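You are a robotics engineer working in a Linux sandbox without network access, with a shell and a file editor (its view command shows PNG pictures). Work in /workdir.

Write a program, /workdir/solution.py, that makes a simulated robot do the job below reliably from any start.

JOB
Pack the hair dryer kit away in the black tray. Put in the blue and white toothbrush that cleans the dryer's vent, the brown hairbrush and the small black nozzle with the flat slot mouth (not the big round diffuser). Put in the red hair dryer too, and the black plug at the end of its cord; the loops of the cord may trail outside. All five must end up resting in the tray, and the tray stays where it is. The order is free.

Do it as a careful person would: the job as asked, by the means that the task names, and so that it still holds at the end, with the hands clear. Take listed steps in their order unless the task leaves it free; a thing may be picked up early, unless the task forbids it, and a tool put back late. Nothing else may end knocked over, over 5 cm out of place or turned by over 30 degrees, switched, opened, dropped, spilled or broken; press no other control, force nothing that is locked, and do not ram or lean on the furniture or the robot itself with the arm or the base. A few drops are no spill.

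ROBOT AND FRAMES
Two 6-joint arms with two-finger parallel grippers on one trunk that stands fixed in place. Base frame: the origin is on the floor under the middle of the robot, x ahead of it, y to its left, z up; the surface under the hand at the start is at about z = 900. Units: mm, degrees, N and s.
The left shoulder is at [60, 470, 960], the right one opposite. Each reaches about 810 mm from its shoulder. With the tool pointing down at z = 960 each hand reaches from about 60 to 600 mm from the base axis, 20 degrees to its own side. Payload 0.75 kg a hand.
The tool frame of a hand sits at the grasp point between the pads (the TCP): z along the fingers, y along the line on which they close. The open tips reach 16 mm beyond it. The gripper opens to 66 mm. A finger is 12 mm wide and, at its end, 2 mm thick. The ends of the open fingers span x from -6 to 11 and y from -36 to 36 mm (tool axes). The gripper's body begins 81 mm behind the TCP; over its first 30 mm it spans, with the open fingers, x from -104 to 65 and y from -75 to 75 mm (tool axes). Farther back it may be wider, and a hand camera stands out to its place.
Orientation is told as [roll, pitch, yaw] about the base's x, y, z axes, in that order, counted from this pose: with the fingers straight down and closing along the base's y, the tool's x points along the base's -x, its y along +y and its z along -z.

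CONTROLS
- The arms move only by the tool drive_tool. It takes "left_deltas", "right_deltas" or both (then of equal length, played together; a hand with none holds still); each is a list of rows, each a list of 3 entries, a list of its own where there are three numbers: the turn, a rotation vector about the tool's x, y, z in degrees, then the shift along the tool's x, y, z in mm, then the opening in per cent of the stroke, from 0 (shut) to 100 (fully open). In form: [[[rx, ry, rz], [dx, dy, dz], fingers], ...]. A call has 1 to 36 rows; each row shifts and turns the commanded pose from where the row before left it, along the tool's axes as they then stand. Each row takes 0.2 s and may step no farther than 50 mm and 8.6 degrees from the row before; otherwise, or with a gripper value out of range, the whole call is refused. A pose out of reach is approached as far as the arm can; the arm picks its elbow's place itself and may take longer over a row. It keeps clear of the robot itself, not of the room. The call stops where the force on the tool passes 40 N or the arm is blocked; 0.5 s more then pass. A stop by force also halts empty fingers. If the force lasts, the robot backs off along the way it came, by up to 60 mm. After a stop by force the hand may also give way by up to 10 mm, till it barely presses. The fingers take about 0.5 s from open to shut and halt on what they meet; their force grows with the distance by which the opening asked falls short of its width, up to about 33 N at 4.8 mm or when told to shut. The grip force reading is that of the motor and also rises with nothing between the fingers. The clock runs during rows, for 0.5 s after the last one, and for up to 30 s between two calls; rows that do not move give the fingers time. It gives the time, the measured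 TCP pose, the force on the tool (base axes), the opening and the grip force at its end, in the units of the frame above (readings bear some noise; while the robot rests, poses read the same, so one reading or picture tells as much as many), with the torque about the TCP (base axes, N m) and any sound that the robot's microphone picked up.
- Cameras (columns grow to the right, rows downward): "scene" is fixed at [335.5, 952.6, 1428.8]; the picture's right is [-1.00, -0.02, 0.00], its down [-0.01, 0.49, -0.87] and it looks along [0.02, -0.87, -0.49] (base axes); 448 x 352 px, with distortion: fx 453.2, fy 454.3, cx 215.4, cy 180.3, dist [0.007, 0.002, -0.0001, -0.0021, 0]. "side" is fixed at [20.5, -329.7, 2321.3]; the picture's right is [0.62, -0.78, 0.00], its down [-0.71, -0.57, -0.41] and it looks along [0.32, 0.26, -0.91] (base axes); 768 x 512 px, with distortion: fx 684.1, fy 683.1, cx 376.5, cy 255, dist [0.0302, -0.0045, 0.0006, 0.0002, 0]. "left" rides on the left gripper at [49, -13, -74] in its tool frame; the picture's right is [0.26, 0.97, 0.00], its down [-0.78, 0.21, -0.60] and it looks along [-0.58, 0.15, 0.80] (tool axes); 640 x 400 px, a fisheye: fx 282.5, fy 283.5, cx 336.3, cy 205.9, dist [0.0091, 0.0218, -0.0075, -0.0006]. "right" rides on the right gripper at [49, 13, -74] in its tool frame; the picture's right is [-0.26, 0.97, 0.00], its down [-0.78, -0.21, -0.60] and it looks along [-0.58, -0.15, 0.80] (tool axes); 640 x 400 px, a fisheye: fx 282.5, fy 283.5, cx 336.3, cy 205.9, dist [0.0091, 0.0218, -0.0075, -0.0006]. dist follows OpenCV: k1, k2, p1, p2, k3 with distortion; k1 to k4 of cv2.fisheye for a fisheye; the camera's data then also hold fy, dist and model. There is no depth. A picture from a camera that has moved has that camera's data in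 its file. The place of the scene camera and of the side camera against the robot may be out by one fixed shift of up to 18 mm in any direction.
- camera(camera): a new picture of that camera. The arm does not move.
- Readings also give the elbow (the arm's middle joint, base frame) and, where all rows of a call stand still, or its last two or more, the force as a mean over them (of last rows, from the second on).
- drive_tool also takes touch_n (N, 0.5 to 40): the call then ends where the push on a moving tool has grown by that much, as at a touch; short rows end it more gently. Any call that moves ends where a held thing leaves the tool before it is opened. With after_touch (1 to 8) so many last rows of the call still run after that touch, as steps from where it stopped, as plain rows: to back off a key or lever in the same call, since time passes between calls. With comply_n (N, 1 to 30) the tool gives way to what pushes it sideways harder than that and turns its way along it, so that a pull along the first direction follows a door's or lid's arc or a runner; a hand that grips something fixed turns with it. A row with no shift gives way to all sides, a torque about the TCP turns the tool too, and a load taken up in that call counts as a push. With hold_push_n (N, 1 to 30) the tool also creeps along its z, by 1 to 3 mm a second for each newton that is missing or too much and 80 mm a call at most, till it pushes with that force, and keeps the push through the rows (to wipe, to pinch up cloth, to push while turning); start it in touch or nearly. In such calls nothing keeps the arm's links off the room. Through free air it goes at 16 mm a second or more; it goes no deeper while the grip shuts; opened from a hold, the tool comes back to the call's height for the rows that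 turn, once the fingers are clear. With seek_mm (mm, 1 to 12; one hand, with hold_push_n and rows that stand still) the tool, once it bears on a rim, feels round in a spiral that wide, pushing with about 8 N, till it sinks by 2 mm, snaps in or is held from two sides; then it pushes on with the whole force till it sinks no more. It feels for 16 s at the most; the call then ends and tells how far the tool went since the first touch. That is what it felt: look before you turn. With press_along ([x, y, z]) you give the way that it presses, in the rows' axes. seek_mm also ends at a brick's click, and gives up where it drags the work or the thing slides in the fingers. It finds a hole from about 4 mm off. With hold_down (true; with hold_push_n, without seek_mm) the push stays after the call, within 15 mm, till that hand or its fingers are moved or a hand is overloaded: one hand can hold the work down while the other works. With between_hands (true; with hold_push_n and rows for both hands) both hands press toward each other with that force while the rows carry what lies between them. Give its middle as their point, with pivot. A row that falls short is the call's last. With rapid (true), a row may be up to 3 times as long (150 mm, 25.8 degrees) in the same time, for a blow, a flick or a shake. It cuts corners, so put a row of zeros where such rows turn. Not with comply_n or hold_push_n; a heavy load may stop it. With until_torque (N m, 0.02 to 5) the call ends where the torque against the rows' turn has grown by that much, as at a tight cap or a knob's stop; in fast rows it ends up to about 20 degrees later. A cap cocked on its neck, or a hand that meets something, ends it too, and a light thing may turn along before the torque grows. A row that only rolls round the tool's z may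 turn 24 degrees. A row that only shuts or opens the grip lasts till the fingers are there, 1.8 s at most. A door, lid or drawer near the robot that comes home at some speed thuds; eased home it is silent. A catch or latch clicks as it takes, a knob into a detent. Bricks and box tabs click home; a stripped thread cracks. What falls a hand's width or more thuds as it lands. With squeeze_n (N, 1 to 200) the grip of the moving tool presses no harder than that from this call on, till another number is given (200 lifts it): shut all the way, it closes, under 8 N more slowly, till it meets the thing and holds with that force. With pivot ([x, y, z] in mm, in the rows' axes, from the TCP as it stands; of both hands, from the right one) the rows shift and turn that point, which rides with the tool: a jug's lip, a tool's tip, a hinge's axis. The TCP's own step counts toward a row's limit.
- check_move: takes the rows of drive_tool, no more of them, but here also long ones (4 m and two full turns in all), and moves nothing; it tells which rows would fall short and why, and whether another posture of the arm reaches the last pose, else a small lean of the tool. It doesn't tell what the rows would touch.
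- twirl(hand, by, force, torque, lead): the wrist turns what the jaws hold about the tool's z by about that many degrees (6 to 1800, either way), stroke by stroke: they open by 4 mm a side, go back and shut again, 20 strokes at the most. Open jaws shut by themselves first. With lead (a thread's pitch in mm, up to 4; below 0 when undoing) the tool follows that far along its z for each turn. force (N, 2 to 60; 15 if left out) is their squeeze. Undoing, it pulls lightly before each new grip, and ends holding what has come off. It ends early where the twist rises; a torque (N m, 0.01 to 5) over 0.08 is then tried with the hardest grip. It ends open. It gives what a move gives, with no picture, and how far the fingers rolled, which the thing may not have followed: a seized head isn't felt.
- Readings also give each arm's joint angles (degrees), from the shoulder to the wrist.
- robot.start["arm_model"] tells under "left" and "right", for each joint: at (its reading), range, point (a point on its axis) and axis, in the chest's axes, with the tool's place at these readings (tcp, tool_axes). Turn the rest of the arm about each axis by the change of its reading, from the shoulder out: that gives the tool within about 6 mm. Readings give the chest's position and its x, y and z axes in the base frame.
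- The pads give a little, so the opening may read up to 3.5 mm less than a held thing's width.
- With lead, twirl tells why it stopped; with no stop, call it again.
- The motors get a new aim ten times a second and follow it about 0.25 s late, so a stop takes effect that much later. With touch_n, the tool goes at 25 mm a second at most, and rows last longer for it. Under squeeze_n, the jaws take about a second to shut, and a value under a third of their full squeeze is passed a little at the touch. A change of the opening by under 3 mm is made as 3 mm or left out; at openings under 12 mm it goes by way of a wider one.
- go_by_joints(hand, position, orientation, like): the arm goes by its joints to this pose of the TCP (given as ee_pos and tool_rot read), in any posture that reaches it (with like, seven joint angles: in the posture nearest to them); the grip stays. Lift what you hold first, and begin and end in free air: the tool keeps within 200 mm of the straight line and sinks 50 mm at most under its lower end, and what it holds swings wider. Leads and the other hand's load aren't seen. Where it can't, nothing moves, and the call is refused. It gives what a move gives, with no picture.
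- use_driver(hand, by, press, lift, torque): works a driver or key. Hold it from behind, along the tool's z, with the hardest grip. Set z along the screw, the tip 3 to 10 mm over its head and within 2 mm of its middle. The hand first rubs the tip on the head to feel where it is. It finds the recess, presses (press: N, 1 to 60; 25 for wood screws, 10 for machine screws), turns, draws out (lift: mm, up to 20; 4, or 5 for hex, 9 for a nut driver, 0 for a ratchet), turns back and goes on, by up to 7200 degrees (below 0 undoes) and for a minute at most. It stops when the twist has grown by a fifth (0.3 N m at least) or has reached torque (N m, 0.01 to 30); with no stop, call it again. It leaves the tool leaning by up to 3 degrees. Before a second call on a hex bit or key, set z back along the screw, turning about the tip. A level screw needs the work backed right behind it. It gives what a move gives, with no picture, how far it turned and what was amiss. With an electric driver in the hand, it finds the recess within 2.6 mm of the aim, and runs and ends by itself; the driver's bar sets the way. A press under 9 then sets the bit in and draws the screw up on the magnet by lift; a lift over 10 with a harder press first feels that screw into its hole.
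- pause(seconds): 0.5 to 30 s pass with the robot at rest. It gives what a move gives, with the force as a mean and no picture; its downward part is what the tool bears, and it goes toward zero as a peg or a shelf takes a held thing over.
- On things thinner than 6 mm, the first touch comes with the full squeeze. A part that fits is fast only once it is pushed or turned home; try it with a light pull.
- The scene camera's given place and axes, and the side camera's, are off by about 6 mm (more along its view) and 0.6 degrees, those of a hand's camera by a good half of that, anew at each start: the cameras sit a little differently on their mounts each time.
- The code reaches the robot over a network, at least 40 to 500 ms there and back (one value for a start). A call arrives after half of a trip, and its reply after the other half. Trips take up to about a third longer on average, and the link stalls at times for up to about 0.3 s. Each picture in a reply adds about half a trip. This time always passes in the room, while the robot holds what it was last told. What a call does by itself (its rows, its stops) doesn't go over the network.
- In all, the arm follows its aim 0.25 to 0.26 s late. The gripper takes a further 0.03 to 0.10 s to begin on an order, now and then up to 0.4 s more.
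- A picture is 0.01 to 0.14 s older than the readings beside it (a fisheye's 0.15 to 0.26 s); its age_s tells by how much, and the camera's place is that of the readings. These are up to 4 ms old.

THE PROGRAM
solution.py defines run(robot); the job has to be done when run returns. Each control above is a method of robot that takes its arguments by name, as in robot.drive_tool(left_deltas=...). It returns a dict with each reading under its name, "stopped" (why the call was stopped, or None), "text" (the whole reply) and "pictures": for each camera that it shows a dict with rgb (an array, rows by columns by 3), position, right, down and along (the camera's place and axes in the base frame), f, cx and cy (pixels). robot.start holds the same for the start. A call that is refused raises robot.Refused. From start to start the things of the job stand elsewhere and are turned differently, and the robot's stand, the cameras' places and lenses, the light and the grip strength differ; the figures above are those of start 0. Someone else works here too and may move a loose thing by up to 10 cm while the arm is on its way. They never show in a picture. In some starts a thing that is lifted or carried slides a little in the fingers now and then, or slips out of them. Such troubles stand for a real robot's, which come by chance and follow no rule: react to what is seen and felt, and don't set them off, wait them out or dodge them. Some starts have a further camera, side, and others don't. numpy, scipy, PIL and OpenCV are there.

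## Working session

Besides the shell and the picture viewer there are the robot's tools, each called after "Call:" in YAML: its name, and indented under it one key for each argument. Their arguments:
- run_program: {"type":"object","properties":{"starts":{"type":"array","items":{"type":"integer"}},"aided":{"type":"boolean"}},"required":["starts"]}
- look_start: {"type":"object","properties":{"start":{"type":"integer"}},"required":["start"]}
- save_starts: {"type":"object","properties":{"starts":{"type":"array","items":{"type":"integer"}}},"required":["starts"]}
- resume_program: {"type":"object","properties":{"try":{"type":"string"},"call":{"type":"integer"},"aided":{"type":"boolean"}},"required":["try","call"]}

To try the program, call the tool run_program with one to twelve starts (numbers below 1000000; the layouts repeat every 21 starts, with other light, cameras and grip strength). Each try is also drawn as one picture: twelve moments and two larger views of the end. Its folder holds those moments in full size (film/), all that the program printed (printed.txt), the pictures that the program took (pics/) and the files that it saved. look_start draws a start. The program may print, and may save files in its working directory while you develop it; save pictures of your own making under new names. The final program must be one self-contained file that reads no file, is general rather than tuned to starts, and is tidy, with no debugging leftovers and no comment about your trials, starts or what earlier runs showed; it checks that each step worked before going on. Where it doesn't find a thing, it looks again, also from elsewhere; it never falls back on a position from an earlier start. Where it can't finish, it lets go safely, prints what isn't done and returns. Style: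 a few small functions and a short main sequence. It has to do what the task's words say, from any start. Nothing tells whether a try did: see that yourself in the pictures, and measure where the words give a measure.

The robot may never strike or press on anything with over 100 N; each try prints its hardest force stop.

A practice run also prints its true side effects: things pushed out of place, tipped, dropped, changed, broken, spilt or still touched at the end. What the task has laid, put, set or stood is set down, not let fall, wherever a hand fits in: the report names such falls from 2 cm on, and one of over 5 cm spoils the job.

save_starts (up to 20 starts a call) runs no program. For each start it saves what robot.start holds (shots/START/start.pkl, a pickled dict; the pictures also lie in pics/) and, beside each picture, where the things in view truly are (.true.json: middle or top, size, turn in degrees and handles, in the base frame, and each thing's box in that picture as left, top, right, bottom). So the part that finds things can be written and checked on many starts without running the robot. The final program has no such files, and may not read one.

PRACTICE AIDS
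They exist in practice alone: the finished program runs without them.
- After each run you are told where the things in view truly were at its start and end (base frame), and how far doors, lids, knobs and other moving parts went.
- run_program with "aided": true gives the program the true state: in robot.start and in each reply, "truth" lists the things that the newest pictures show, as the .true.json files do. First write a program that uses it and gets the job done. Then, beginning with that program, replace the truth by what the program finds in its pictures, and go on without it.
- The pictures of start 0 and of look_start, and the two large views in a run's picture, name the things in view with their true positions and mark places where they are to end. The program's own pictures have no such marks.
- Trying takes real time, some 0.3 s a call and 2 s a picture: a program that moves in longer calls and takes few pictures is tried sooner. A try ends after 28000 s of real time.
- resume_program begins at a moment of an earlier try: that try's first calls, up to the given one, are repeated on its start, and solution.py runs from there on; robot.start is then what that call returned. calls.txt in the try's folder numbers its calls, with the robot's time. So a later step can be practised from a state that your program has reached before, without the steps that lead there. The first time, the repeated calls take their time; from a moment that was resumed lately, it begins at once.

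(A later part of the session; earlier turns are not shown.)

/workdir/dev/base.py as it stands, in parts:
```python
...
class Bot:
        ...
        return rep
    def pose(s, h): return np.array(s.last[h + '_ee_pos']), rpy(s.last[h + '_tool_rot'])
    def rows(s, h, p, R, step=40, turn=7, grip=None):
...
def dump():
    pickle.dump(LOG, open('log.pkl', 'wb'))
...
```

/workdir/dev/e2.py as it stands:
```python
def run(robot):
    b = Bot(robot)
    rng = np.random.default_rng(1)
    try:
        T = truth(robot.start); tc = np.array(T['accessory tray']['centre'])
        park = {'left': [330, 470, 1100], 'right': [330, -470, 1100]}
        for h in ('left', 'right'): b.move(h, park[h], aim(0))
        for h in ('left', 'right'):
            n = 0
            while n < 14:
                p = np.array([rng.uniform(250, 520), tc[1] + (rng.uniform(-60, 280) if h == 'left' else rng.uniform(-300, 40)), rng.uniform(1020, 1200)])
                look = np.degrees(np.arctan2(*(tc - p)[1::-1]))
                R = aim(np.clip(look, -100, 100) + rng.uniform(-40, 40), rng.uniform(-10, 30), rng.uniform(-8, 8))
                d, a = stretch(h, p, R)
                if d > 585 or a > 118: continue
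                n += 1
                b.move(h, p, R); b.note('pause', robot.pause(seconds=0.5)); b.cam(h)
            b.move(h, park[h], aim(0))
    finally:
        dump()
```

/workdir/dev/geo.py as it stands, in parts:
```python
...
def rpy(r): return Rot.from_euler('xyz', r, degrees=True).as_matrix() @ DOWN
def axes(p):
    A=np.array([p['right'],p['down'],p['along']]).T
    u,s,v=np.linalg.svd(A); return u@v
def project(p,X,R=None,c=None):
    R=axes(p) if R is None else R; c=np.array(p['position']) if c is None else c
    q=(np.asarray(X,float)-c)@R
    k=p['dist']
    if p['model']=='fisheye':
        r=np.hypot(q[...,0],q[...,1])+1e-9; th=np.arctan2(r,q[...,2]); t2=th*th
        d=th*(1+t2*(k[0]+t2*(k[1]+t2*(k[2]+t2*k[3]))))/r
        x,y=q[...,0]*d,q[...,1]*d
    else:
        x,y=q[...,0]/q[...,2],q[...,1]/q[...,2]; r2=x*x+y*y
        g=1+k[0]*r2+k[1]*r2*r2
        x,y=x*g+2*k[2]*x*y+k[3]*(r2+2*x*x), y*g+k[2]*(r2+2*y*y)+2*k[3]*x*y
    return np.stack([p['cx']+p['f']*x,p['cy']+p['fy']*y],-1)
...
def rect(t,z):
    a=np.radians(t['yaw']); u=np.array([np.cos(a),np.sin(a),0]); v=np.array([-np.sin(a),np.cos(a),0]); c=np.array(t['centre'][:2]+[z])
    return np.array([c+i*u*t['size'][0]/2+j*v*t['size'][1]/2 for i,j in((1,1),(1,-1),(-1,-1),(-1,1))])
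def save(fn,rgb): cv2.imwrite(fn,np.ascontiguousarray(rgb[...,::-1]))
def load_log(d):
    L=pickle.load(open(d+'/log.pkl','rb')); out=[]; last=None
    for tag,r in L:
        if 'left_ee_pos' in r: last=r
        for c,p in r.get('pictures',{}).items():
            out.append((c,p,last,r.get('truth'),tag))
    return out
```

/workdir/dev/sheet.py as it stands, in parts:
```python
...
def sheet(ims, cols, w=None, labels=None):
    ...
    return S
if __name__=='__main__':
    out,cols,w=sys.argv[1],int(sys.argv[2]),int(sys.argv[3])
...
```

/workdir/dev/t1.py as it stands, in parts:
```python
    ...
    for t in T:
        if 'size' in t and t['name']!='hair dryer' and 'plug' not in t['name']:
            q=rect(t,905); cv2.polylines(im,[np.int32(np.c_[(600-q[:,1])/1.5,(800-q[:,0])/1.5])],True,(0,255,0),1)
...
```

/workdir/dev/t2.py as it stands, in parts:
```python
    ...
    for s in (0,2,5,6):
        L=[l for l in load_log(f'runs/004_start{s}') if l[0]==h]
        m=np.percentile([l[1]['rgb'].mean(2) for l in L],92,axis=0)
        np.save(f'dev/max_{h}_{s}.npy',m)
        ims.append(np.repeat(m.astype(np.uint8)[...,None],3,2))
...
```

View /workdir/v/a.png

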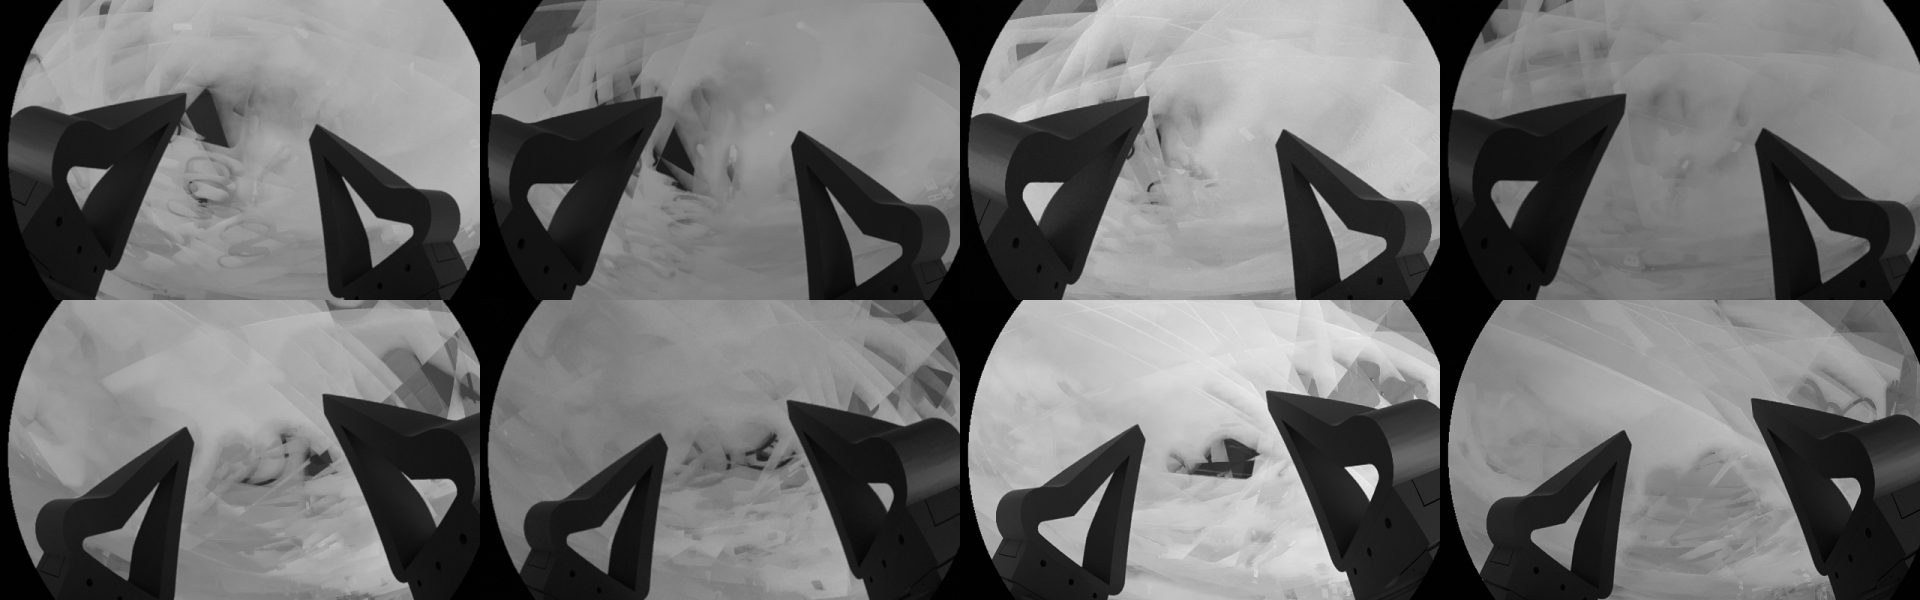

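```bash
cd /workdir; python3 -c "
import pickle
for s in range(0,40,4):
    d=pickle.load(open(f'shots/{s}/start.pkl','rb'))
    for c in ('left','right'):
        p=d['pictures'][c]; print(s,c,p['f'],p['fy'],p['cx'],p['cy'],p['dist'],p['rgb'].shape)
"
cat > dev/fit1.py <<'E'
import sys; sys.path.insert(0,'dev')
from geo import *; from sheet import sheet
from scipy.optimize import least_squares
from scipy.ndimage import map_coordinates
POLY=[np.array([(0,150),(30,130),(110,135),(262,112),(266,165),(215,260),(170,370),(140,400),(0,400)]),np.array([(402,185),(422,152),(545,228),(600,238),(630,270),(640,400),(425,400),(418,280)])]
def valid(h,p):
    m=np.zeros((400,640),np.uint8); cv2.circle(m,(int(p['cx']),int(p['cy'])),318,1,-1)
    for q in POLY:
        q=q.copy()
        if h=='right': q[:,0]=np.where(q[:,0]==0,640,674-q[:,0])
        cv2.fillPoly(m,[q],0)
    m[:3]=0;m[-3:]=0;m[:,:3]=0;m[:,-3:]=0
    return m>0
def model(t,front,end):
    q=rect(t,919.); P=[];N=[]
    for i in range(4):
        a,b=q[i],q[(i+1)%4]; L=np.linalg.norm(b-a); n=(a+b)/2-q.mean(0); n/=np.linalg.norm(n)
        for s in np.arange(20,L-19,8): P.append(a+(b-a)*s/L); N.append(n)
    k=len(P)
    for y in np.arange(-500,800,15): P.append([front,y,900]); N.append([1,0,0])
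    return np.array(P),np.array(N,float),k
def edges(g,ok,p,R,c,P,N,span):
    uv=project(p,P,R,c); T=np.cross(N,[0,0,1.]); t=project(p,P+T,R,c)-uv; t/=np.linalg.norm(t,axis=1)[:,None]
    n=np.c_[-t[:,1],t[:,0]]; n*=np.sign(((project(p,P+N,R,c)-uv)*n).sum(1))[:,None]
    s=np.arange(-span,span+.1,.5); X=uv[:,None]+n[:,None]*s[None,:,None]
    G=map_coordinates(g,[X[...,1],X[...,0]],order=1); V=map_coordinates(ok.astype(float),[X[...,1],X[...,0]],order=0)>0
    D=np.zeros_like(G); D[:,2:-2]=(G[:,4:]-G[:,:-4])/(G[:,4:]+G[:,:-4]+10)*(V[:,4:]&V[:,:-4])
    j=D.argmax(1); i=np.arange(len(P)); good=(D[i,j]>0.1)&(j>2)&(j<len(s)-3)
    return X[i,j],n,good
def fit(h,p,t,front,x0=None):
    g=p['rgb'].mean(2); ok=valid(h,p); P,N,k=model(t,front,0); R0=axes(p); c0=np.array(p['position'])
    x=np.zeros(6) if x0 is None else x0.copy()
    pose=lambda x:(Rot.from_rotvec(np.radians(x[:3])).as_matrix()@R0,c0+x[3:])
    for span,sc in ((30,8),(20,5),(10,2),(5,1),(3,.5),(3,.5)):
        R,c=pose(x); Q=P.copy()
        near=((c-P)*N).sum(1)>0; near[k:]=False
        E,n,good=edges(g,ok,p,R,c,Q,N,span)
        if span<=5: good&=~(near&(((c-P)*N).sum(1)>0.25*(c[2]-900)))
        f=lambda x:np.r_[((project(p,Q[good],*pose(x))-E[good])*n[good]).sum(1),x[3:]/(20 if span<=5 else 1)]
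        r=least_squares(f,x,loss='cauchy',f_scale=sc); x=r.x
    res=r.fun[:-3]; J=r.jac
    sd=np.sqrt(np.diag(np.linalg.inv(J.T@J+1e-6*np.eye(6))))*0.5
    return x,sd,(np.abs(res)<1).sum(),np.median(np.abs(res)),pose(x),P
if __name__=='__main__':
  out={}
  for s in (0,2,5,6):
    L=load_log(f'runs/004_start{s}'); T={t['name']:t for t in L[0][3]}; front=T['hair dryer']['centre'][0]-350
    ims=[]
    for h,p,r,tr,tag in L:
        if h not in('left','right'): continue
        x,sd,n,med,(R,c),P=fit(h,p,T['accessory tray'],front)
        Rt=rpy(r[h+'_tool_rot'])
        if s in (0,): print(s,h,'rot base',x[:3].round(1),'rot tool',(Rt.T@x[:3]).round(1),'dc',x[3:].round(1),'sd',sd.max().round(1),n,round(med,2))
        out.setdefault((s,h),[]).append((r,p,x,sd,n,med))
        im=p['rgb'].copy()
        for u in project(p,P,R,c): cv2.circle(im,(int(round(u[0])),int(round(u[1]))),1,(0,255,0),-1)
        ims.append(im)
    save(f'v/fit{s}.png',sheet(ims[:20],4,480))
  pickle.dump(out,open('dev/fit1.pkl','wb'))
E
python3 dev/fit1.py
```

```text
0 left 282.5 283.5 336.3 205.9 [ 0.0091  0.0218 -0.0075 -0.0006] (400, 640, 3)
0 right 282.5 283.5 336.3 205.9 [ 0.0091  0.0218 -0.0075 -0.0006] (400, 640, 3)
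4 left 282.5 283.5 336.3 205.9 [ 0.0091  0.0218 -0.0075 -0.0006] (400, 640, 3)
4 right 282.5 283.5 336.3 205.9 [ 0.0091  0.0218 -0.0075 -0.0006] (400, 640, 3)
8 left 282.5 283.5 336.3 205.9 [ 0.0091  0.0218 -0.0075 -0.0006] (400, 640, 3)
8 right 282.5 283.5 336.3 205.9 [ 0.0091  0.0218 -0.0075 -0.0006] (400, 640, 3)
12 left 282.5 283.5 336.3 205.9 [ 0.0091  0.0218 -0.0075 -0.0006] (400, 640, 3)
12 right 282.5 283.5 336.3 205.9 [ 0.0091  0.0218 -0.0075 -0.0006] (400, 640, 3)
16 left 282.5 283.5 336.3 205.9 [ 0.0091  0.0218 -0.0075 -0.0006] (400, 640, 3)
16 right 282.5 283.5 336.3 205.9 [ 0.0091  0.0218 -0.0075 -0.0006] (400, 640, 3)
20 left 282.5 283.5 336.3 205.9 [ 0.0091  0.0218 -0.0075 -0.0006] (400, 640, 3)
20 right 282.5 283.5 336.3 205.9 [ 0.0091  0.0218 -0.0075 -0.0006] (400, 640, 3)
24 left 282.5 283.5 336.3 205.9 [ 0.0091  0.0218 -0.0075 -0.0006] (400, 640, 3)
24 right 282.5 283.5 336.3 205.9 [ 0.0091  0.0218 -0.0075 -0.0006] (400, 640, 3)
28 left 282.5 283.5 336.3 205.9 [ 0.0091  0.0218 -0.0075 -0.0006] (400, 640, 3)
28 right 282.5 283.5 336.3 205.9 [ 0.0091  0.0218 -0.0075 -0.0006] (400, 640, 3)
32 left 282.5 283.5 336.3 205.9 [ 0.0091  0.0218 -0.0075 -0.0006] (400, 640, 3)
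32 right 282.5 283.5 336.3 205.9 [ 0.0091  0.0218 -0.0075 -0.0006] (400, 640, 3)
36 left 282.5 283.5 336.3 205.9 [ 0.0091  0.0218 -0.0075 -0.0006] (400, 640, 3)
36 right 282.5 283.5 336.3 205.9 [ 0.0091  0.0218 -0.0075 -0.0006] (400, 640, 3)
0 right rot base [ 3.3 -3.   1.8] rot tool [-3.3 -3.1 -1.7] dc [ -7.5 -28.4 -39.3] sd 1.5 89 0.35
0 left rot base [-4.6 -6.4  1.5] rot tool [ 4.6 -6.4 -1.5] dc [-31.4  -0.8 -24.6] sd 1.3 115 0.02
0 left rot base [-3.8 -5.8  2.3] rot tool [-0.5 -6.9 -2.1] dc [-17.1  -0.   -7.4] sd 10.0 68 0.04
0 left rot base [-4.7 -2.3  2.1] rot tool [ 0.4 -5.3 -2. ] dc [-4.7 -2.7  1.2] sd 3.3 62 0.07
0 left rot base [-5.7 -0.3  0.5] rot tool [ 4.7 -2.8 -1.7] dc [-17.1  -0.8   8. ] sd 2.1 108 0.14
0 left rot base [-4.2 -2.7  1.4] rot tool [-4.3 -2.2 -2. ] dc [-6.  -4.4  1.1] sd 3.8 89 0.06
0 left rot base [-9.5 -7.2  2.6] rot tool [ -3.  -11.4  -3.1] dc [-23.8  -0.1 -58.5] sd 2.8 66 0.01
0 left rot base [-5.  -5.5  1.1] rot tool [ 1.8 -7.1 -1.6] dc [-18.8  -7.3 -24.1] sd 3.2 100 0.03
0 left rot base [-4.8 -1.2  1.5] rot tool [ 4.7 -1.7 -1.2] dc [-1.7  1.   9.8] sd 2.6 136 0.08
0 left rot base [-5.7  0.7  1.7] rot tool [ 5.  -1.5 -3.1] dc [ 4.  -1.7 15.1] sd 1.5 105 0.09
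0 left rot base [-4.  -8.2  2. ] rot tool [-8.  -4.7 -0.7] dc [-42.2   8.3 -12. ] sd 2.2 43 0.28
0 left rot base [-5.9  0.2  1.9] rot tool [ 5.6 -1.6 -2.2] dc [-3.9 -4.8  2.9] sd 1.5 105 0.01
0 left rot base [-4.5 -8.4  1.8] rot tool [-7.6 -6.  -0.6] dc [-49.4  19.4   1.6] sd 2.4 73 0.04
0 left rot base [-4.8 -4.6  2.6] rot tool [-3.  -6.1 -2.1] dc [-23.3  -0.3  -2.4] sd 1.8 73 0.12
0 left rot base [-2.5 -4.7  5.5] rot tool [-2.6 -5.6 -4.6] dc [-24.2 -25.8   2.4] sd 1.9 56 0.06
0 left rot base [-2.  -1.2  1.6] rot tool [ 1.9 -0.8 -1.9] dc [ -9.5 -13.7  -5.4] sd 3.0 103 0.17
0 right rot base [-2.1 -7.   0.8] rot tool [ 5.4 -3.4 -3.6] dc [ -6.2  16.7 -48.3] sd 2.3 52 0.04
0 right rot base [-1.7 -0.8  1.2] rot tool [ 1.2  0.6 -1.7] dc [  8.    1.  -13.7] sd 2.1 87 0.03
0 right rot base [-0.6  1.2  2.3] rot tool [-0.5  1.5 -2.1] dc [ 14.1 -12.2  -0. ] sd 3.4 88 0.1
0 right rot base [-1.1  1.   1.6] rot tool [-0.3  1.6 -1.4] dc [14.3 -1.6 -3.1] sd 3.2 70 0.02
0 right rot base [-1.5  1.1  1.4] rot tool [-0.   1.8 -1.5] dc [13.  -4.1  0.4] sd 4.6 64 0.03
0 right rot base [-1.5  1.   1.5] rot tool [-0.9  1.6 -1.5] dc [10.9 -0.6 -0.1] sd 4.0 65 0.02
0 right rot base [-0.3 -2.7  1.9] rot tool [ 1.1  1.8 -2.6] dc [-20.9  13.7   4.7] sd 2.3 117 0.02
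0 right rot base [0.6 1.1 1.5] rot tool [-1.4 -0.5 -1.3] dc [ 13.1 -14.7 -11.6] sd 6.6 56 0.02
0 right rot base [-2.7  1.  -0.1] rot tool [ 1.8  1.9 -1.2] dc [23.6 -0.  -0.8] sd 10.1 19 0.1
0 right rot base [-1.2  0.8  1.5] rot tool [-0.2  1.5 -1.5] dc [10.7 -4.6 -2.1] sd 3.7 67 0.03
0 right rot base [-1.8 -0.2  0.8] rot tool [ 0.5  1.4 -1.3] dc [ 6.1  4.  -7.6] sd 3.7 75 0.11
0 right rot base [-1.9  0.8  1. ] rot tool [ 0.5  1.8 -1.4] dc [16.3  0.3 -1.5] sd 2.5 63 0.02
0 right rot base [-1.1  1.   1.6] rot tool [-0.2  1.7 -1.4] dc [15.7 -0.4 -3.5] sd 2.9 73 0.01
0 right rot base [-1.7  1.   1.4] rot tool [-0.3  1.7 -1.6] dc [14.3 -1.3 -0.6] sd 4.6 63 0.01
```

View /workdir/v/fit0.png

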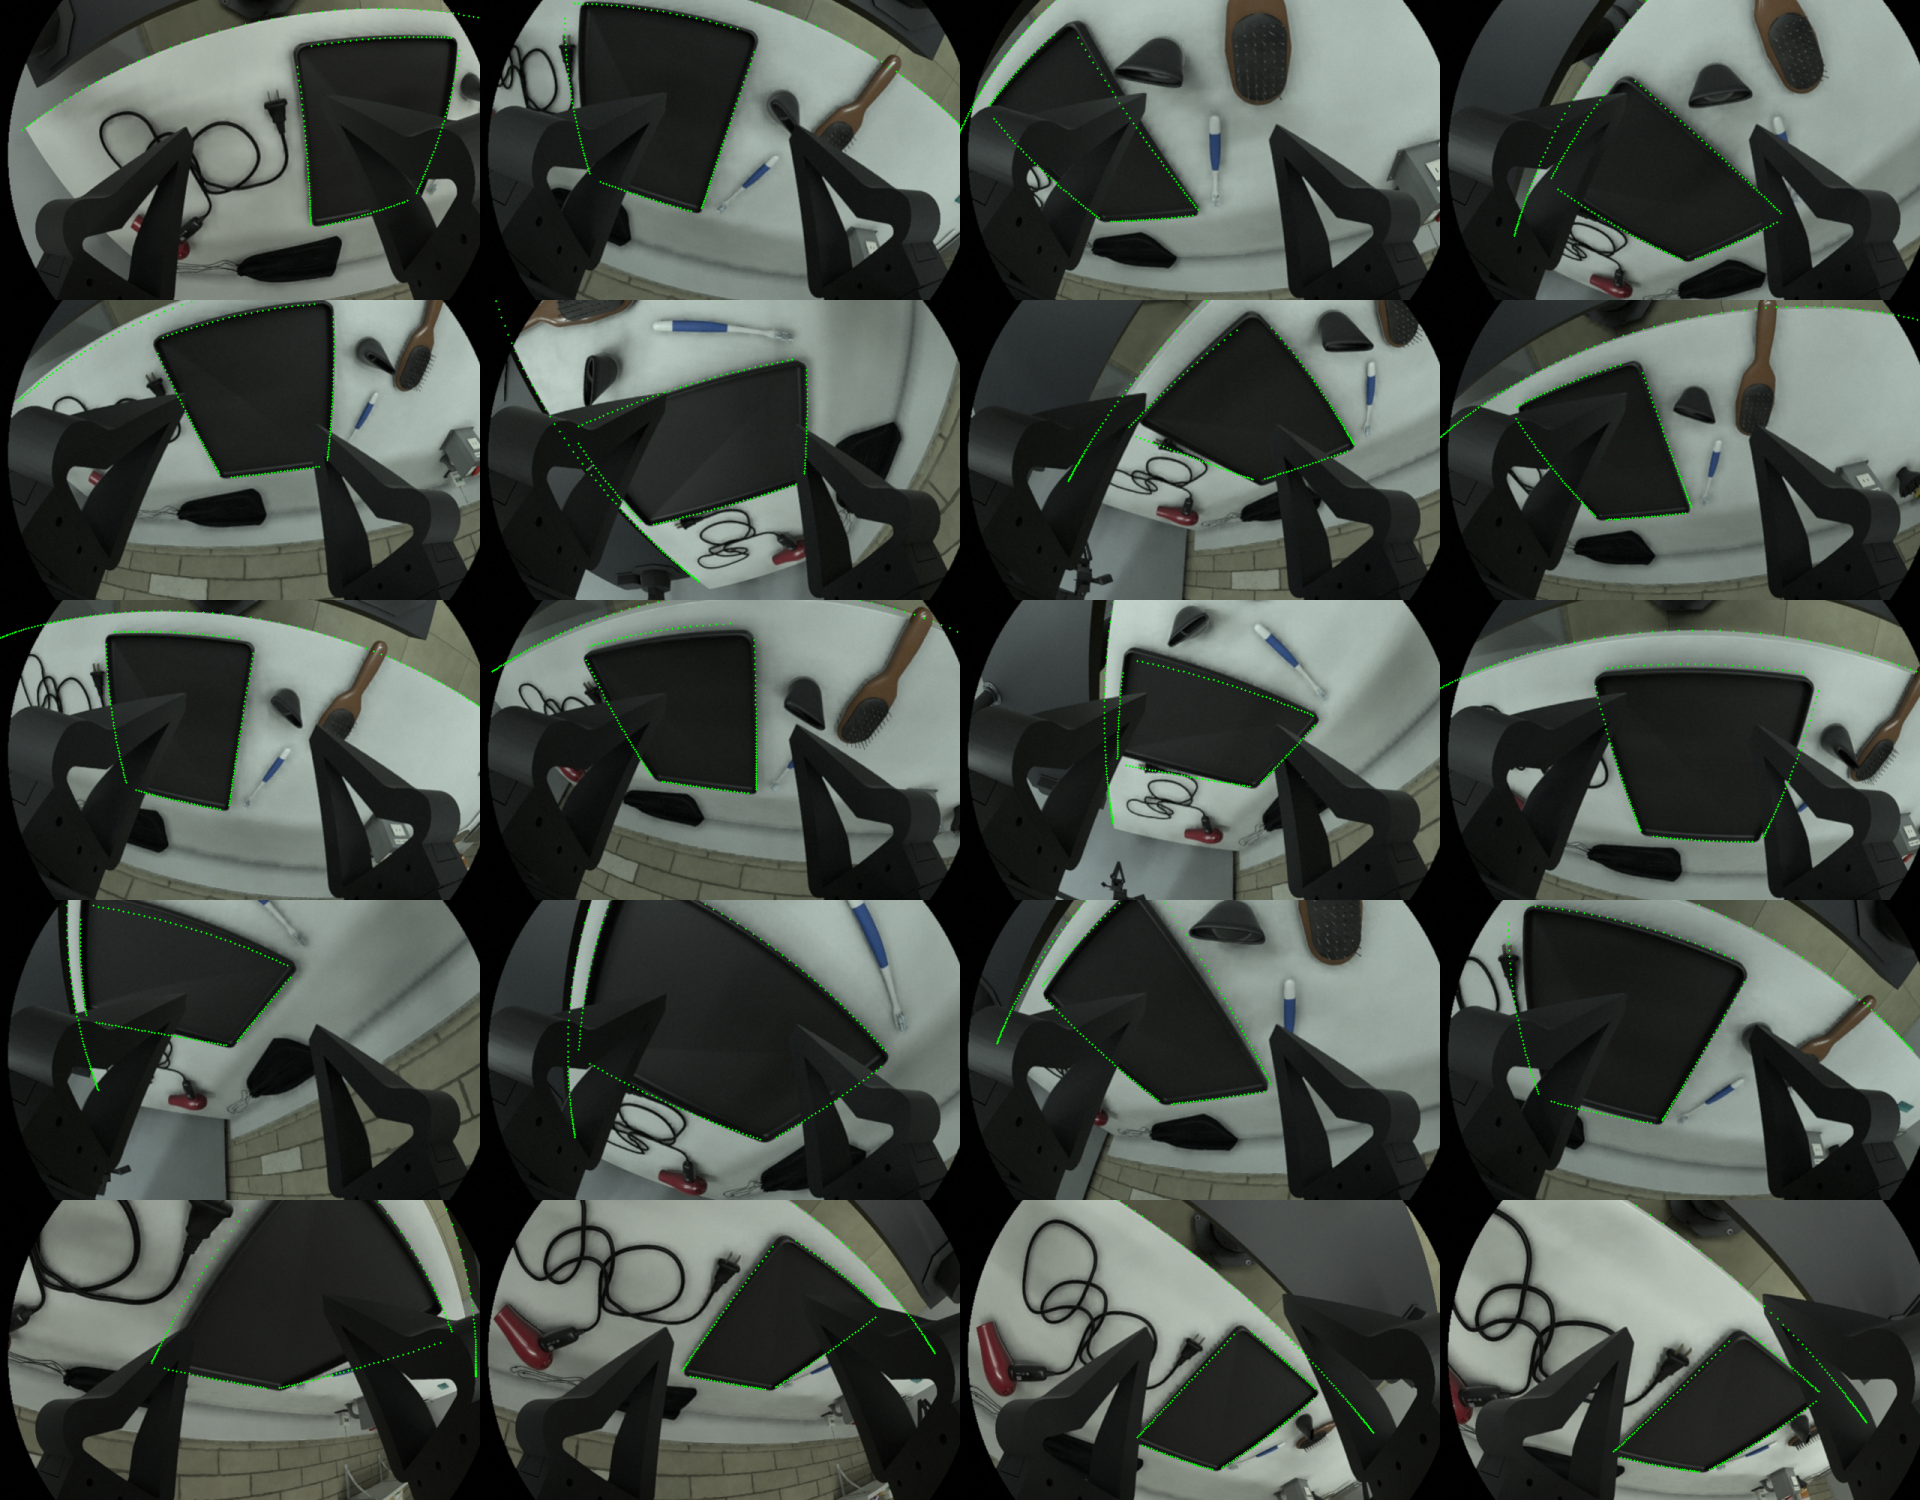

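```bash
cd /workdir; cat > dev/kin.py <<'E'
import numpy as np
from scipy.spatial.transform import Rotation as Rot
def fk(model,q,chest):
    """returns tool R, p and joint axes/points"""
    R=np.eye(3); t=np.zeros(3); ax=[];pt=[]
    for a,p,q0,qq in zip(model['axis'],model['point'],model['at'],q):
        a=np.array(a);p=np.array(p)
        ax.append(R@a); pt.append(R@p+t+chest)
        if not a.any(): continue
        Q=Rot.from_rotvec(a/np.linalg.norm(a)*np.radians(qq-q0)).as_matrix()
        t=t+R@(p-Q@p); R=R@Q
    return R@np.array(model['tool_axes']).T, R@np.array(model['tcp'])+t+chest, np.array(ax), np.array(pt)
E
cat > dev/fit2.py <<'E'
import sys; sys.path.insert(0,'dev')
from fit1 import *; from kin import *
def model2(t,T,c,g):
    """g: front, end, inset, rimz"""
    q=rect(t,g[3]); P=[];N=[]
    for i in range(4):
        a,b=q[i],q[(i+1)%4]; L=np.linalg.norm(b-a); n=(a+b)/2-q.mean(0); n/=np.linalg.norm(n)
        s=np.arange(24,L-23,8); e=a+(b-a)*s[:,None]/L
        d=(c-a)@n
        if d/(c[2]-g[3])>-g[2]/20 and d>0 and d*20/(c[2]-g[3])>g[2]: e=e-n*g[2]; e[:,2]=900
        P+=list(e); N+=[n]*len(s)
    D=np.array(T['hair dryer']['centre'])-[600,-336,0]
    fx=g[0]+D[0]
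    ys=np.arange(-500,800,15); P+=[[fx,y+D[1],900] for y in ys]; N+=[[1,0,0]]*len(ys)
    w=np.ones(len(P)); 
    if c[0]<fx+3: w[-len(ys):]=0
    xs=np.arange(270,760,15); P+=[[x+D[0],g[1]+D[1],900] for x in xs]; N+=[[0,1,0]]*len(xs)
    return np.array(P),np.array(N,float),np.r_[w,np.ones(len(xs))]>0
J=[0,1,3,4,5,6]
def pose(v,x,extra=None):
    h,p,r,ax,pt,R0,c0,Rt=v
    w=np.radians(x[:6])[:,None]*ax
    rot=w.sum(0)+Rt@np.radians(x[6:9]); dc=np.cross(w,c0-pt).sum(0)+Rt@x[9:12]
    if extra is not None: rot=rot+np.radians(extra[:3]); dc=dc+extra[3:]
    return Rot.from_rotvec(rot).as_matrix()@R0,c0+dc
def views(d,h):
    LL=pickle.load(open(d+'/log.pkl','rb')); am=LL[0][1]['arm_model'][h]
    L=load_log(d); T={t['name']:t for t in L[0][3]}; V=[]
    for c,p,r,tr,tag in L:
        if c!=h: continue
        _,_,ax,pt=fk(am,r[h+'_joint angles'],np.array(r['chest position']))
        V.append((h,p,r,ax[J],pt[J],axes(p),np.array(p['position']),rpy(r[h+'_tool_rot'])))
    return V,T
if __name__=='__main__':
  out={}
  for s in (0,2,5,6):
    for h in ('left','right'):
        V,T=views(f'runs/004_start{s}',h); t=T['accessory tray']; G=[v[1]['rgb'].mean(2) for v in V]; ok=valid(h,V[0][1])
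        x=np.r_[np.zeros(12),240,-570,0,918]
        prior=np.r_[[3]*6,[.4]*3,[3]*3,10,100,3,1.]; x0=x.copy()
        for span,sc in ((35,10),(25,8),(15,4),(10,2),(6,1.5),(5,1)):
            obs=[]
            for v,g in zip(V,G):
                R,c=pose(v,x); P,N,w=model2(t,T,c,x[12:]); E,n,good=edges(g,ok,v[1],R,c,P,N,span); obs.append((E,n,good&w,c))
            def f(x):
                o=[]
                for v,(E,n,good,c) in zip(V,obs):
                    P,N,w=model2(t,T,c,x[12:]); o.append(((project(v[1],P[good],*pose(v,x))-E[good])*n[good]).sum(1))
                return np.concatenate(o+[(x-x0)/prior*3])
            r=least_squares(f,x,loss='cauchy',f_scale=sc,max_nfev=12,x_scale=prior); x=r.x
        print(s,h,'joints',x[:6].round(2),'mount',x[6:9].round(2),x[9:12].round(1),'g',x[12:].round(1),'med',np.median(abs(r.fun)).round(2),len(r.fun))
        out[s,h]=x
        ims=[]
        for v in V:
            R,c=pose(v,x); P,N,w=model2(t,T,c,x[12:]); im=v[1]['rgb'].copy()
            for u in project(v[1],P[w],R,c): cv2.circle(im,(int(round(u[0])),int(round(u[1]))),1,(0,255,0),-1)
            ims.append(im)
        save(f'v/fit{s}{h}.png',sheet(ims,4,480))
  pickle.dump(out,open('dev/fit2.pkl','wb'))
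E
time python3 dev/fit2.py
```

```text
0 left joints [ 0.12 -1.57  0.24  2.6  -2.72  2.29] mount [ 0.6  -0.49 -0.02] [7.9 2.8 2.5] g [ 246.9 -657.6    8.2  917.9] med 0.96 1699
0 right joints [-0.66 -0.05  0.11  0.38  1.69 -1.75] mount [ 0.07 -0.18 -0.  ] [-2.1 -2.9  4. ] g [ 247.7 -648.3    3.1  915.5] med 0.48 1502
2 left joints [-0.12  0.41 -0.28 -0.71  2.93 -3.26] mount [ 0.18  0.2  -0.  ] [-3.3  2.9  0.2] g [ 243.7 -210.6    3.8  918. ] med 0.47 1637
2 right joints [ 1.14  0.43 -0.28 -2.81 -0.27 -3.26] mount [-0.26 -0.17 -0.  ] [ 2.5  5.1 -1.9] g [ 247.8 -644.5    2.2  914.3] med 0.4 1600
5 left joints [ 1.78  0.6  -0.4  -3.51 -0.83 -2.37] mount [ 0.13 -0.19  0.02] [ 0.5 -1.3  1.9] g [ 249.  -196.4    1.3  912.4] med 0.44 1507
5 right joints [ 0.89  0.08  0.08 -1.68 -0.81 -0.99] mount [-0.5  -0.4  -0.03] [-0.9  3.8 -2.9] g [ 249.7 -645.3    2.   913.3] med 0.44 1570
6 left joints [ 1.15  0.32  0.02 -2.99  0.38  3.94] mount [-0.02  0.03 -0.02] [-2.3  0.6  2.6] g [ 247.9 -198.8    1.2  912.7] med 0.43 1416
6 right joints [-0.84  0.66 -1.29  1.58  2.64 -1.41] mount [-0.67 -0.19  0.  ] [ 3.  -2.3 -1.2] g [ 251.5 -651.2    1.1  911.9] med 0.49 1508
real	0m27.937s
user	0m50.080s
sys	0m0.160s
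```

```bash
cd /workdir; cat > dev/fit3.py <<'E'
import sys; sys.path.insert(0,'dev')
from fit2 import *
out=pickle.load(open('dev/fit2.pkl','rb'))
for s,h in ((0,'left'),(2,'left'),(6,'left'),(5,'right'),(6,'right')):
        V,T=views(f'runs/004_start{s}',h); t=T['accessory tray']; ok=valid(h,V[0][1]); X=out[s,h]; g0=np.array([250,-650,1.5,913.])
        print(s,h,X[:6].round(1))
        for v in V:
            g=v[1]['rgb'].mean(2); d=np.zeros(12); pr=np.r_[.3,.3,.3,2,2,2,[.01]*6]
            for span,sc in ((15,4),(10,2),(6,1.5),(5,1)):
                R,c=pose(v,X[:12]+d); P,N,w=model2(t,T,c,g0); E,n,good=edges(g,ok,v[1],R,c,P,N,span); good&=w
                r=least_squares(lambda d:np.r_[((project(v[1],P[good],*pose(v,X[:12]+d))-E[good])*n[good]).sum(1),d/pr],d,loss='cauchy',f_scale=sc,x_scale=pr); d=r.x
            print('   q',np.round(v[2][h+'_joint angles'])[J],'off',(X[:6]+d[:6]).round(1),'med',np.median(abs(r.fun)).round(2),good.sum(),'rot',v[2][h+'_tool_rot'])
E
time python3 dev/fit3.py
```

```text
0 left [ 0.1 -1.6  0.2  2.6 -2.7  2.3]
   q [ 38.  -3.  83.   0. 101.  38.] off [-0.8 -1.6  0.5  3.  -2.4  0.8] med 0.59 130 rot [0.4, 0.4, 0.0]
   q [ 12.  -6.  99.   2.  85. -25.] off [-0.1 -1.9  1.1  2.  -3.3  2.1] med 0.3 101 rot [-0.9, -2.7, -36.3]
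   q [ 26.  -6.  95.  -2.  96. -35.] off [ 0.1 -1.5  1.1  2.9 -3.6  2.2] med 0.03 105 rot [-1.5, 4.7, -61.6]
   q [ 58.   7.  64. -12. 105.  27.] off [ 1.5 -1.5  0.4  2.4 -2.3  3.6] med 0.05 105 rot [8.3, -9.6, -28.3]
   q [ 20.  21.  50.  -2. 100. -99.] off [ 0.2 -6.6 10.1  2.7 -8.3  3. ] med 0.07 145 rot [7.6, 3.2, -117.8]
   q [ 48. -21. 105.  -1.  80. -16.] off [ 1.4 -2.   0.4  2.4 -2.7  3.7] med 0.04 123 rot [5.7, -14.9, -64.9]
   q [ 31. -17.  91.  -4. 107.   2.] off [ 0.1 -1.5  0.3  2.7 -2.5  2.5] med 0.07 98 rot [4.4, 1.5, -27.8]
   q [ 35.  -4.  74.   2. 113.  29.] off [-1.7 -1.6  1.4  3.3 -3.7  0.8] med 0.47 160 rot [-0.1, 3.9, -6.7]
   q [ 44. -23. 109.  -5.  79.  23.] off [ 0.3 -1.8  0.1  2.7 -2.1  2.5] med 0.11 106 rot [-1.2, -15.3, -20.9]
   q [ 14.   3.  69.   9. 107. -70.] off [-0.2 -3.1  3.   2.4 -4.5  1.9] med 0.17 137 rot [-1.6, -8.4, -85.7]
   q [58.  6. 80. -3. 93. 40.] off [ 1.3 -1.6  1.   2.7 -2.9  3.6] med 0.13 90 rot [1.6, -2.4, -17.7]
   q [ 13.  22.  41.  10. 105. -62.] off [-0.1 -7.2 10.6  1.8 -8.5  1.6] med 0.17 126 rot [6.4, -14.1, -78.9]
   q [ 30.  20.  67.   3.  98. -44.] off [ 0.1 -2.3  2.8  3.  -4.7  2.4] med 0.07 112 rot [-5.4, 1.3, -74.0]
   q [ 17.  -4.  95.  10.  84. -31.] off [-0.4 -1.6  0.3  2.2 -2.5  2. ] med 0.2 116 rot [-6.3, -9.5, -46.8]
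   q [ 53.   0.  89. -10.  93.  58.] off [ 1.  -1.5  0.4  2.9 -1.9  3.2] med 0.05 98 rot [7.1, -6.9, 4.3]
2 left [-0.1  0.4 -0.3 -0.7  2.9 -3.3]
   q [ 50.   8.  69.   0. 104.  50.] off [-0.9  0.4  1.  -0.5  1.3 -4.2] med 0.31 126 rot [0.4, 0.5, -0.1]
   q [28. -1. 93.  1. 85. -9.] off [-0.   1.3 -0.3 -0.7  2.1 -3.2] med 0.05 81 rot [-0.7, -2.9, -36.9]
   q [ 40.   4.  83.  -0.  98. -22.] off [-0.5  1.2 -0.2 -0.8  2.2 -3.6] med 0.11 82 rot [-1.4, 4.3, -61.5]
   q [60. -5. 90. -4. 80. -4.] off [-0.1  0.1  1.5 -0.7  1.5 -3.2] med 0.05 124 rot [5.6, -13.9, -65.1]
   q [ 46.  -5.  79.  -4. 108.  17.] off [-0.3  1.2 -0.2 -0.9  2.5 -3.2] med 0.01 66 rot [4.1, 1.1, -27.9]
   q [ 47.  10.  57.   3. 116.  42.] off [-0.9  1.2 -0.2 -0.5  2.3 -4.1] med 0.15 132 rot [-0.4, 4.0, -6.9]
   q [57. -7. 95. -9. 80. 37.] off [-0.   0.5 -0.3 -0.4  3.4 -3.2] med 0.13 93 rot [-0.3, -15.0, -21.0]
   q [ 27.  10.  60.   9. 107. -56.] off [-0.7  1.2 -0.2 -0.4  2.3 -4. ] med 0.06 147 rot [-1.4, -9.4, -85.6]
   q [ 64.  27.  49.  -3. 103.  46.] off [ 0.5  0.9 -0.1 -1.3  2.8 -2.9] med 0.09 87 rot [1.8, -2.6, -18.1]
   q [ 40.  36.  43.   4. 107. -33.] off [-0.5  1.  -0.3 -0.4  2.5 -3.6] med 0.18 100 rot [-5.9, 1.6, -73.5]
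   q [ 31.   3.  87.   9.  83. -17.] off [-0.2  1.2 -0.1 -0.6  2.2 -3.5] med 0.03 115 rot [-6.2, -9.7, -47.0]
   q [ 61.  18.  64.  -9. 101.  64.] off [ 0.2  1.  -0.2 -1.1  2.8 -2.9] med 0.06 95 rot [6.8, -6.7, 4.0]
   q [ 36.  12.  65.   0.  94. -52.] off [-0.7  1.1 -0.1 -0.4  2.1 -3.8] med 0.06 146 rot [7.1, -5.9, -88.2]
   q [ 25. -16.  90.  13.  96. -44.] off [-1.2  1.5  0.1 -0.1  2.  -5. ] med 0.13 114 rot [-2.4, -15.3, -70.8]
   q [ 48.  -3. 104.   2.  50.   2.] off [-0.3  1.3  0.4 -0.6  1.2 -3.7] med 0.11 98 rot [-3.3, -29.4, -43.8]
6 left [ 1.1  0.3  0.  -3.   0.4  3.9]
   q [-59. -14.  90.  -0. 106. -59.] off [ 1.1  0.3  0.  -3.2  0.4  3.8] med 0.0 2 rot [-1.3, 0.9, 0.0]
   q [ 12.  -5. 100.   1.  84. -15.] off [ 1.2  0.4  0.3 -3.   0.   4. ] med 0.29 75 rot [-0.6, -2.6, -26.9]
   q [ 25.  25.  46.  19. 102. -67.] off [ 1.1  0.3  0.3 -2.8  0.1  4.1] med 0.02 137 rot [0.7, -19.8, -97.4]
   q [ 26.  -5.  95.  -0.  96. -28.] off [ 0.9  0.8  0.1 -2.7 -0.2  3.8] med 0.05 104 rot [-2.1, 4.9, -53.8]
   q [ 58.   7.  63. -13. 106.  30.] off [ 1.   0.2 -0.1 -2.9  0.4  3.9] med 0.23 113 rot [8.0, -10.3, -24.9]
   q [ 21.  22.  48.  -4. 103. -86.] off [ 1.2  0.3  0.  -2.9  0.4  4.2] med 0.03 100 rot [7.1, 3.5, -104.7]
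   q [ 49. -21. 106.  -3.  80. -10.] off [ 1.1  0.1  0.7 -3.  -0.5  4. ] med 0.07 106 rot [5.6, -14.7, -59.7]
   q [ 31. -16.  90.  -4. 108.   9.] off [ 1.2  0.7  0.1 -2.9  0.   4.4] med 0.04 53 rot [4.4, 1.4, -21.0]
   q [ 34.  -4.  75.   3. 112.  36.] off [ 2.9 -0.3 -0.  -3.7  0.9  5.7] med 0.05 86 rot [-0.3, 3.9, 0.8]
   q [  4.  21.  49.  22. 115. -86.] off [ 1.1  0.2  0.3 -2.9  0.1  4. ] med 0.42 169 rot [-4.9, -20.7, -98.8]
   q [ 45. -23. 110.  -7.  79.  30.] off [ 1.8  0.6  0.  -3.4  0.2  4.8] med 0.05 98 rot [-0.7, -16.1, -15.3]
   q [ 48.  27.  48. -13.  94.  50.] off [ 1.5  0.4  0.1 -3.5  0.3  4.5] med 0.03 71 rot [-0.7, -16.5, 4.8]
   q [ 14.   4.  70.   9. 105. -58.] off [ 1.   0.5  0.1 -2.8  0.   3.7] med 0.02 115 rot [-3.5, -7.6, -74.1]
   q [59.  6. 80. -4. 93. 41.] off [ 0.9  0.4 -0.3 -2.7  0.5  3.9] med 0.49 96 rot [1.8, -4.4, -17.1]
   q [ 14.  19.  45.   7. 103. -50.] off [ 1.1  0.2  0.  -3.   0.4  4. ] med 0.02 119 rot [6.2, -13.8, -66.7]
5 right [ 0.9  0.1  0.1 -1.7 -0.8 -1. ]
   q [ 62.  33.  30.   0. 118.  62.] off [ 0.8  0.2 -0.1 -1.5 -0.6 -0.8] med 0.03 101 rot [-0.7, 0.3, 0.1]
   q [ 61.  14.  84. -18.  59.  30.] off [ 2.2 -0.5  0.2 -2.4  0.6  0.3] med 0.04 89 rot [-4.6, -28.0, 37.7]
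   q [59. -5. 88. -8. 76. 25.] off [ 0.7 -0.3  0.1 -1.3 -0.4 -1.1] med 0.02 113 rot [1.6, -21.6, 34.8]
   q [ 53.   5.  67.   8. 110.   8.] off [ 0.7 -0.1  0.1 -1.5 -0.6 -1.1] med 0.03 127 rot [7.2, 2.9, 47.9]
   q [ 64.  27.  55.  -6. 100.  17.] off [ 0.8  0.1  0.1 -1.5 -0.8 -1.3] med 0.03 75 rot [-5.7, -0.5, 46.2]
   q [54. -3. 97.  6. 78.  6.] off [ 0.8  0.1  0.2 -1.6 -1.  -1.2] med 0.02 107 rot [7.0, -7.5, 46.4]
   q [61. 14. 75. -4. 91. 16.] off [ 0.8  0.   0.1 -1.4 -0.8 -1. ] med 0.05 97 rot [-3.5, -1.3, 44.4]
   q [ 48.   0.  75.  -3.  91. -18.] off [ 0.8  0.   0.1 -1.7 -0.8 -1.2] med 0.02 85 rot [-6.9, -12.6, 66.4]
   q [ 61.  18.  55.  -8. 101.  -8.] off [ 2.2 -0.3  0.  -2.4  0.   0.1] med 0.16 80 rot [-8.1, -4.4, 67.7]
   q [ 25.  25.  61.  20.  91. -90.] off [ 1.   0.   0.  -2.  -0.7 -1.1] med 0.11 159 rot [-2.2, -20.1, 117.1]
   q [62. 12. 71. -7. 90. -4.] off [ 0.9 -0.   0.1 -1.7 -0.7 -1.1] med 0.04 85 rot [-7.1, -6.9, 65.9]
   q [ 47.  37.  45.  14.  81. -21.] off [ 0.8  0.1  0.2 -1.6 -0.9 -0.9] med 0.09 94 rot [6.8, -21.3, 66.7]
   q [ 37.  26.  52.  15.  98. -61.] off [ 0.9 -0.   0.1 -1.8 -0.8 -1. ] med 0.07 158 rot [2.9, -15.6, 100.0]
   q [ 69. -15. 111. -30.  72.  58.] off [ 0.9  0.3 -0.6 -1.3 -0.1 -1.3] med 0.14 88 rot [-8.0, -30.8, 19.1]
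   q [54.  4. 76. -0. 91.  7.] off [ 0.8 -0.1  0.1 -1.6 -0.6 -1. ] med 0.03 96 rot [0.9, -9.8, 46.8]
6 right [-0.8  0.7 -1.3  1.6  2.6 -1.4]
   q [ -0. -19.  91.  -0. 109.   0.] off [-0.8  0.8 -1.1  1.3  3.4 -1.3] med 0.01 33 rot [-0.1, 0.3, -0.2]
   q [58. 26. 55.  8. 95. -6.] off [-0.9  0.5 -1.3  1.5  2.7 -1.8] med 0.01 74 rot [7.1, -4.7, 64.4]
   q [ 64.  24.  70. -17.  63.  32.] off [ 0.   0.1 -1.2  1.6  3.7 -0.8] med 0.06 89 rot [-3.9, -27.5, 37.8]
   q [63.  3. 78. -9. 79. 28.] off [-1.2  0.6 -1.4  2.   2.8 -1.7] med 0.03 109 rot [1.7, -22.3, 34.6]
   q [ 58.  14.  53.   9. 113.  13.] off [-1.2  0.6 -1.3  1.6  2.7 -1.8] med 0.0 135 rot [7.6, 2.6, 47.7]
   q [58.  6. 87.  6. 80. 11.] off [-1.1  0.9 -1.3  1.8  2.3 -1.8] med 0.02 115 rot [7.3, -6.6, 46.0]
   q [64. 24. 59. -4. 97. 19.] off [-1.1  0.6 -1.3  1.9  2.5 -1.7] med 0.07 105 rot [-3.8, -1.6, 44.7]
   q [ 53.   7.  67.  -4.  92. -13.] off [-0.9  0.3 -1.3  1.6  3.  -1.6] med 0.01 87 rot [-7.2, -13.1, 66.4]
   q [ 30.  30.  52.  21.  93. -84.] off [-1.1  0.6 -1.3  1.8  2.8 -1.9] med 0.02 161 rot [-3.8, -20.9, 117.6]
   q [65. 23. 55. -7. 96. -2.] off [-0.9  0.4 -1.3  1.6  2.8 -1.8] med 0.02 85 rot [-6.8, -6.6, 65.9]
   q [ 71.  -4. 102. -29.  73.  60.] off [-1.4  1.7 -2.5  2.1  2.9 -2.1] med 0.15 74 rot [-8.9, -28.7, 19.6]
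   q [58. 12. 63. -1. 94. 11.] off [-1.2  0.6 -1.3  1.9  2.7 -1.7] med 0.02 104 rot [1.0, -10.3, 46.7]
   q [64.  4. 63. -8. 90.  3.] off [-1.5  0.1 -1.3  2.2  3.  -2. ] med 0.07 96 rot [-7.0, -23.4, 60.7]
   q [ 68.  18.  68. -12.  85.  30.] off [-1.2  0.5 -1.3  2.2  2.6 -1.6] med 0.04 99 rot [-5.8, -13.9, 39.4]
   q [59.  6. 81.  5. 87. 14.] off [-1.2  0.7 -1.3  1.8  2.5 -2. ] med 0.02 120 rot [5.9, -4.0, 45.1]
real	0m3.559s
user	0m3.670s
sys	0m0.088s
```

```bash
cd /workdir; cat > dev/t3.py <<'E'
import sys; sys.path.insert(0,'dev')
from fit2 import *
ims=[]
for h in ('left','right'):
  for s in (0,2,5,6):
    m=np.load(f'dev/max_{h}_{s}.npy'); V,T=views(f'runs/004_start{s}',h); v=V[3]; p=v[1]; Rt=v[7]; tcp=np.array(v[2][h+'_ee_pos'])
    if s==0: print(h,Rt.T@(v[6]-tcp),(Rt.T@v[5]).T.round(3))
    im=cv2.resize(np.repeat(m[100:220,210:460].astype(np.uint8)[...,None],3,2),None,fx=3,fy=3,interpolation=cv2.INTER_CUBIC)
    for y in(-33,33):
      for x in(-6,6):
        u=(project(p,tcp+Rt@[x,y,16])-[210,100]+.5)*3-.5; cv2.circle(im,(int(round(u[0])),int(round(u[1]))),2,(0,255,0) if x>0 else (255,0,0),-1)
    ims.append(im)
save('v/a.png',sheet(ims,2))
out=pickle.load(open('dev/fit2.pkl','rb'))
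for (s,h),x in out.items():
    V,T=views(f'runs/004_start{s}',h); D=[];Dc=[]
    for v in V:
        tcp=np.array(v[2][h+'_ee_pos']); w=np.radians(x[:6])[:,None]*v[3]; D.append(np.cross(w,tcp-v[4]).sum(0)); 
    print(s,h,'tcp err',np.mean(D,0).round(1),np.std(D,0).round(1),'mount',x[9:12].round(1))
E
python3 dev/t3.py
```

```text
left [ 47.33509697 -13.34136446 -72.66090138] [[ 0.257  0.967  0.   ]
 [-0.775  0.206 -0.598]
 [-0.578  0.153  0.801]]
right [ 48.55680075  13.37416381 -73.32202154] [[-0.256  0.967  0.001]
 [-0.775 -0.205 -0.598]
 [-0.578 -0.154  0.802]]
0 left tcp err [ -1.1 -10.3   9. ] [2.8 0.8 2.5] mount [7.9 2.8 2.5]
0 right tcp err [ 0.4 -7.4 -1.3] [1.1 0.4 1. ] mount [-2.1 -2.9  4. ]
2 left tcp err [-3.7  7.9 -2.2] [1.7 0.9 1.5] mount [-3.3  2.9  0.2]
2 right tcp err [ 2.7  1.2 -1.6] [1.1 0.9 2.3] mount [ 2.5  5.1 -1.9]
5 left tcp err [ 4.1 -3.3 -1.8] [1.5 1.6 2. ] mount [ 0.5 -1.3  1.9]
5 right tcp err [ 0.5  3.1 -0.6] [0.9 0.7 1.3] mount [-0.9  3.8 -2.9]
6 left tcp err [ 0.6  2.1 -2.4] [1.7 1.4 1.7] mount [-2.3  0.6  2.6]
6 right tcp err [-1.  -4.1  0.6] [1.4 1.7 1.6] mount [ 3.  -2.3 -1.2]
```

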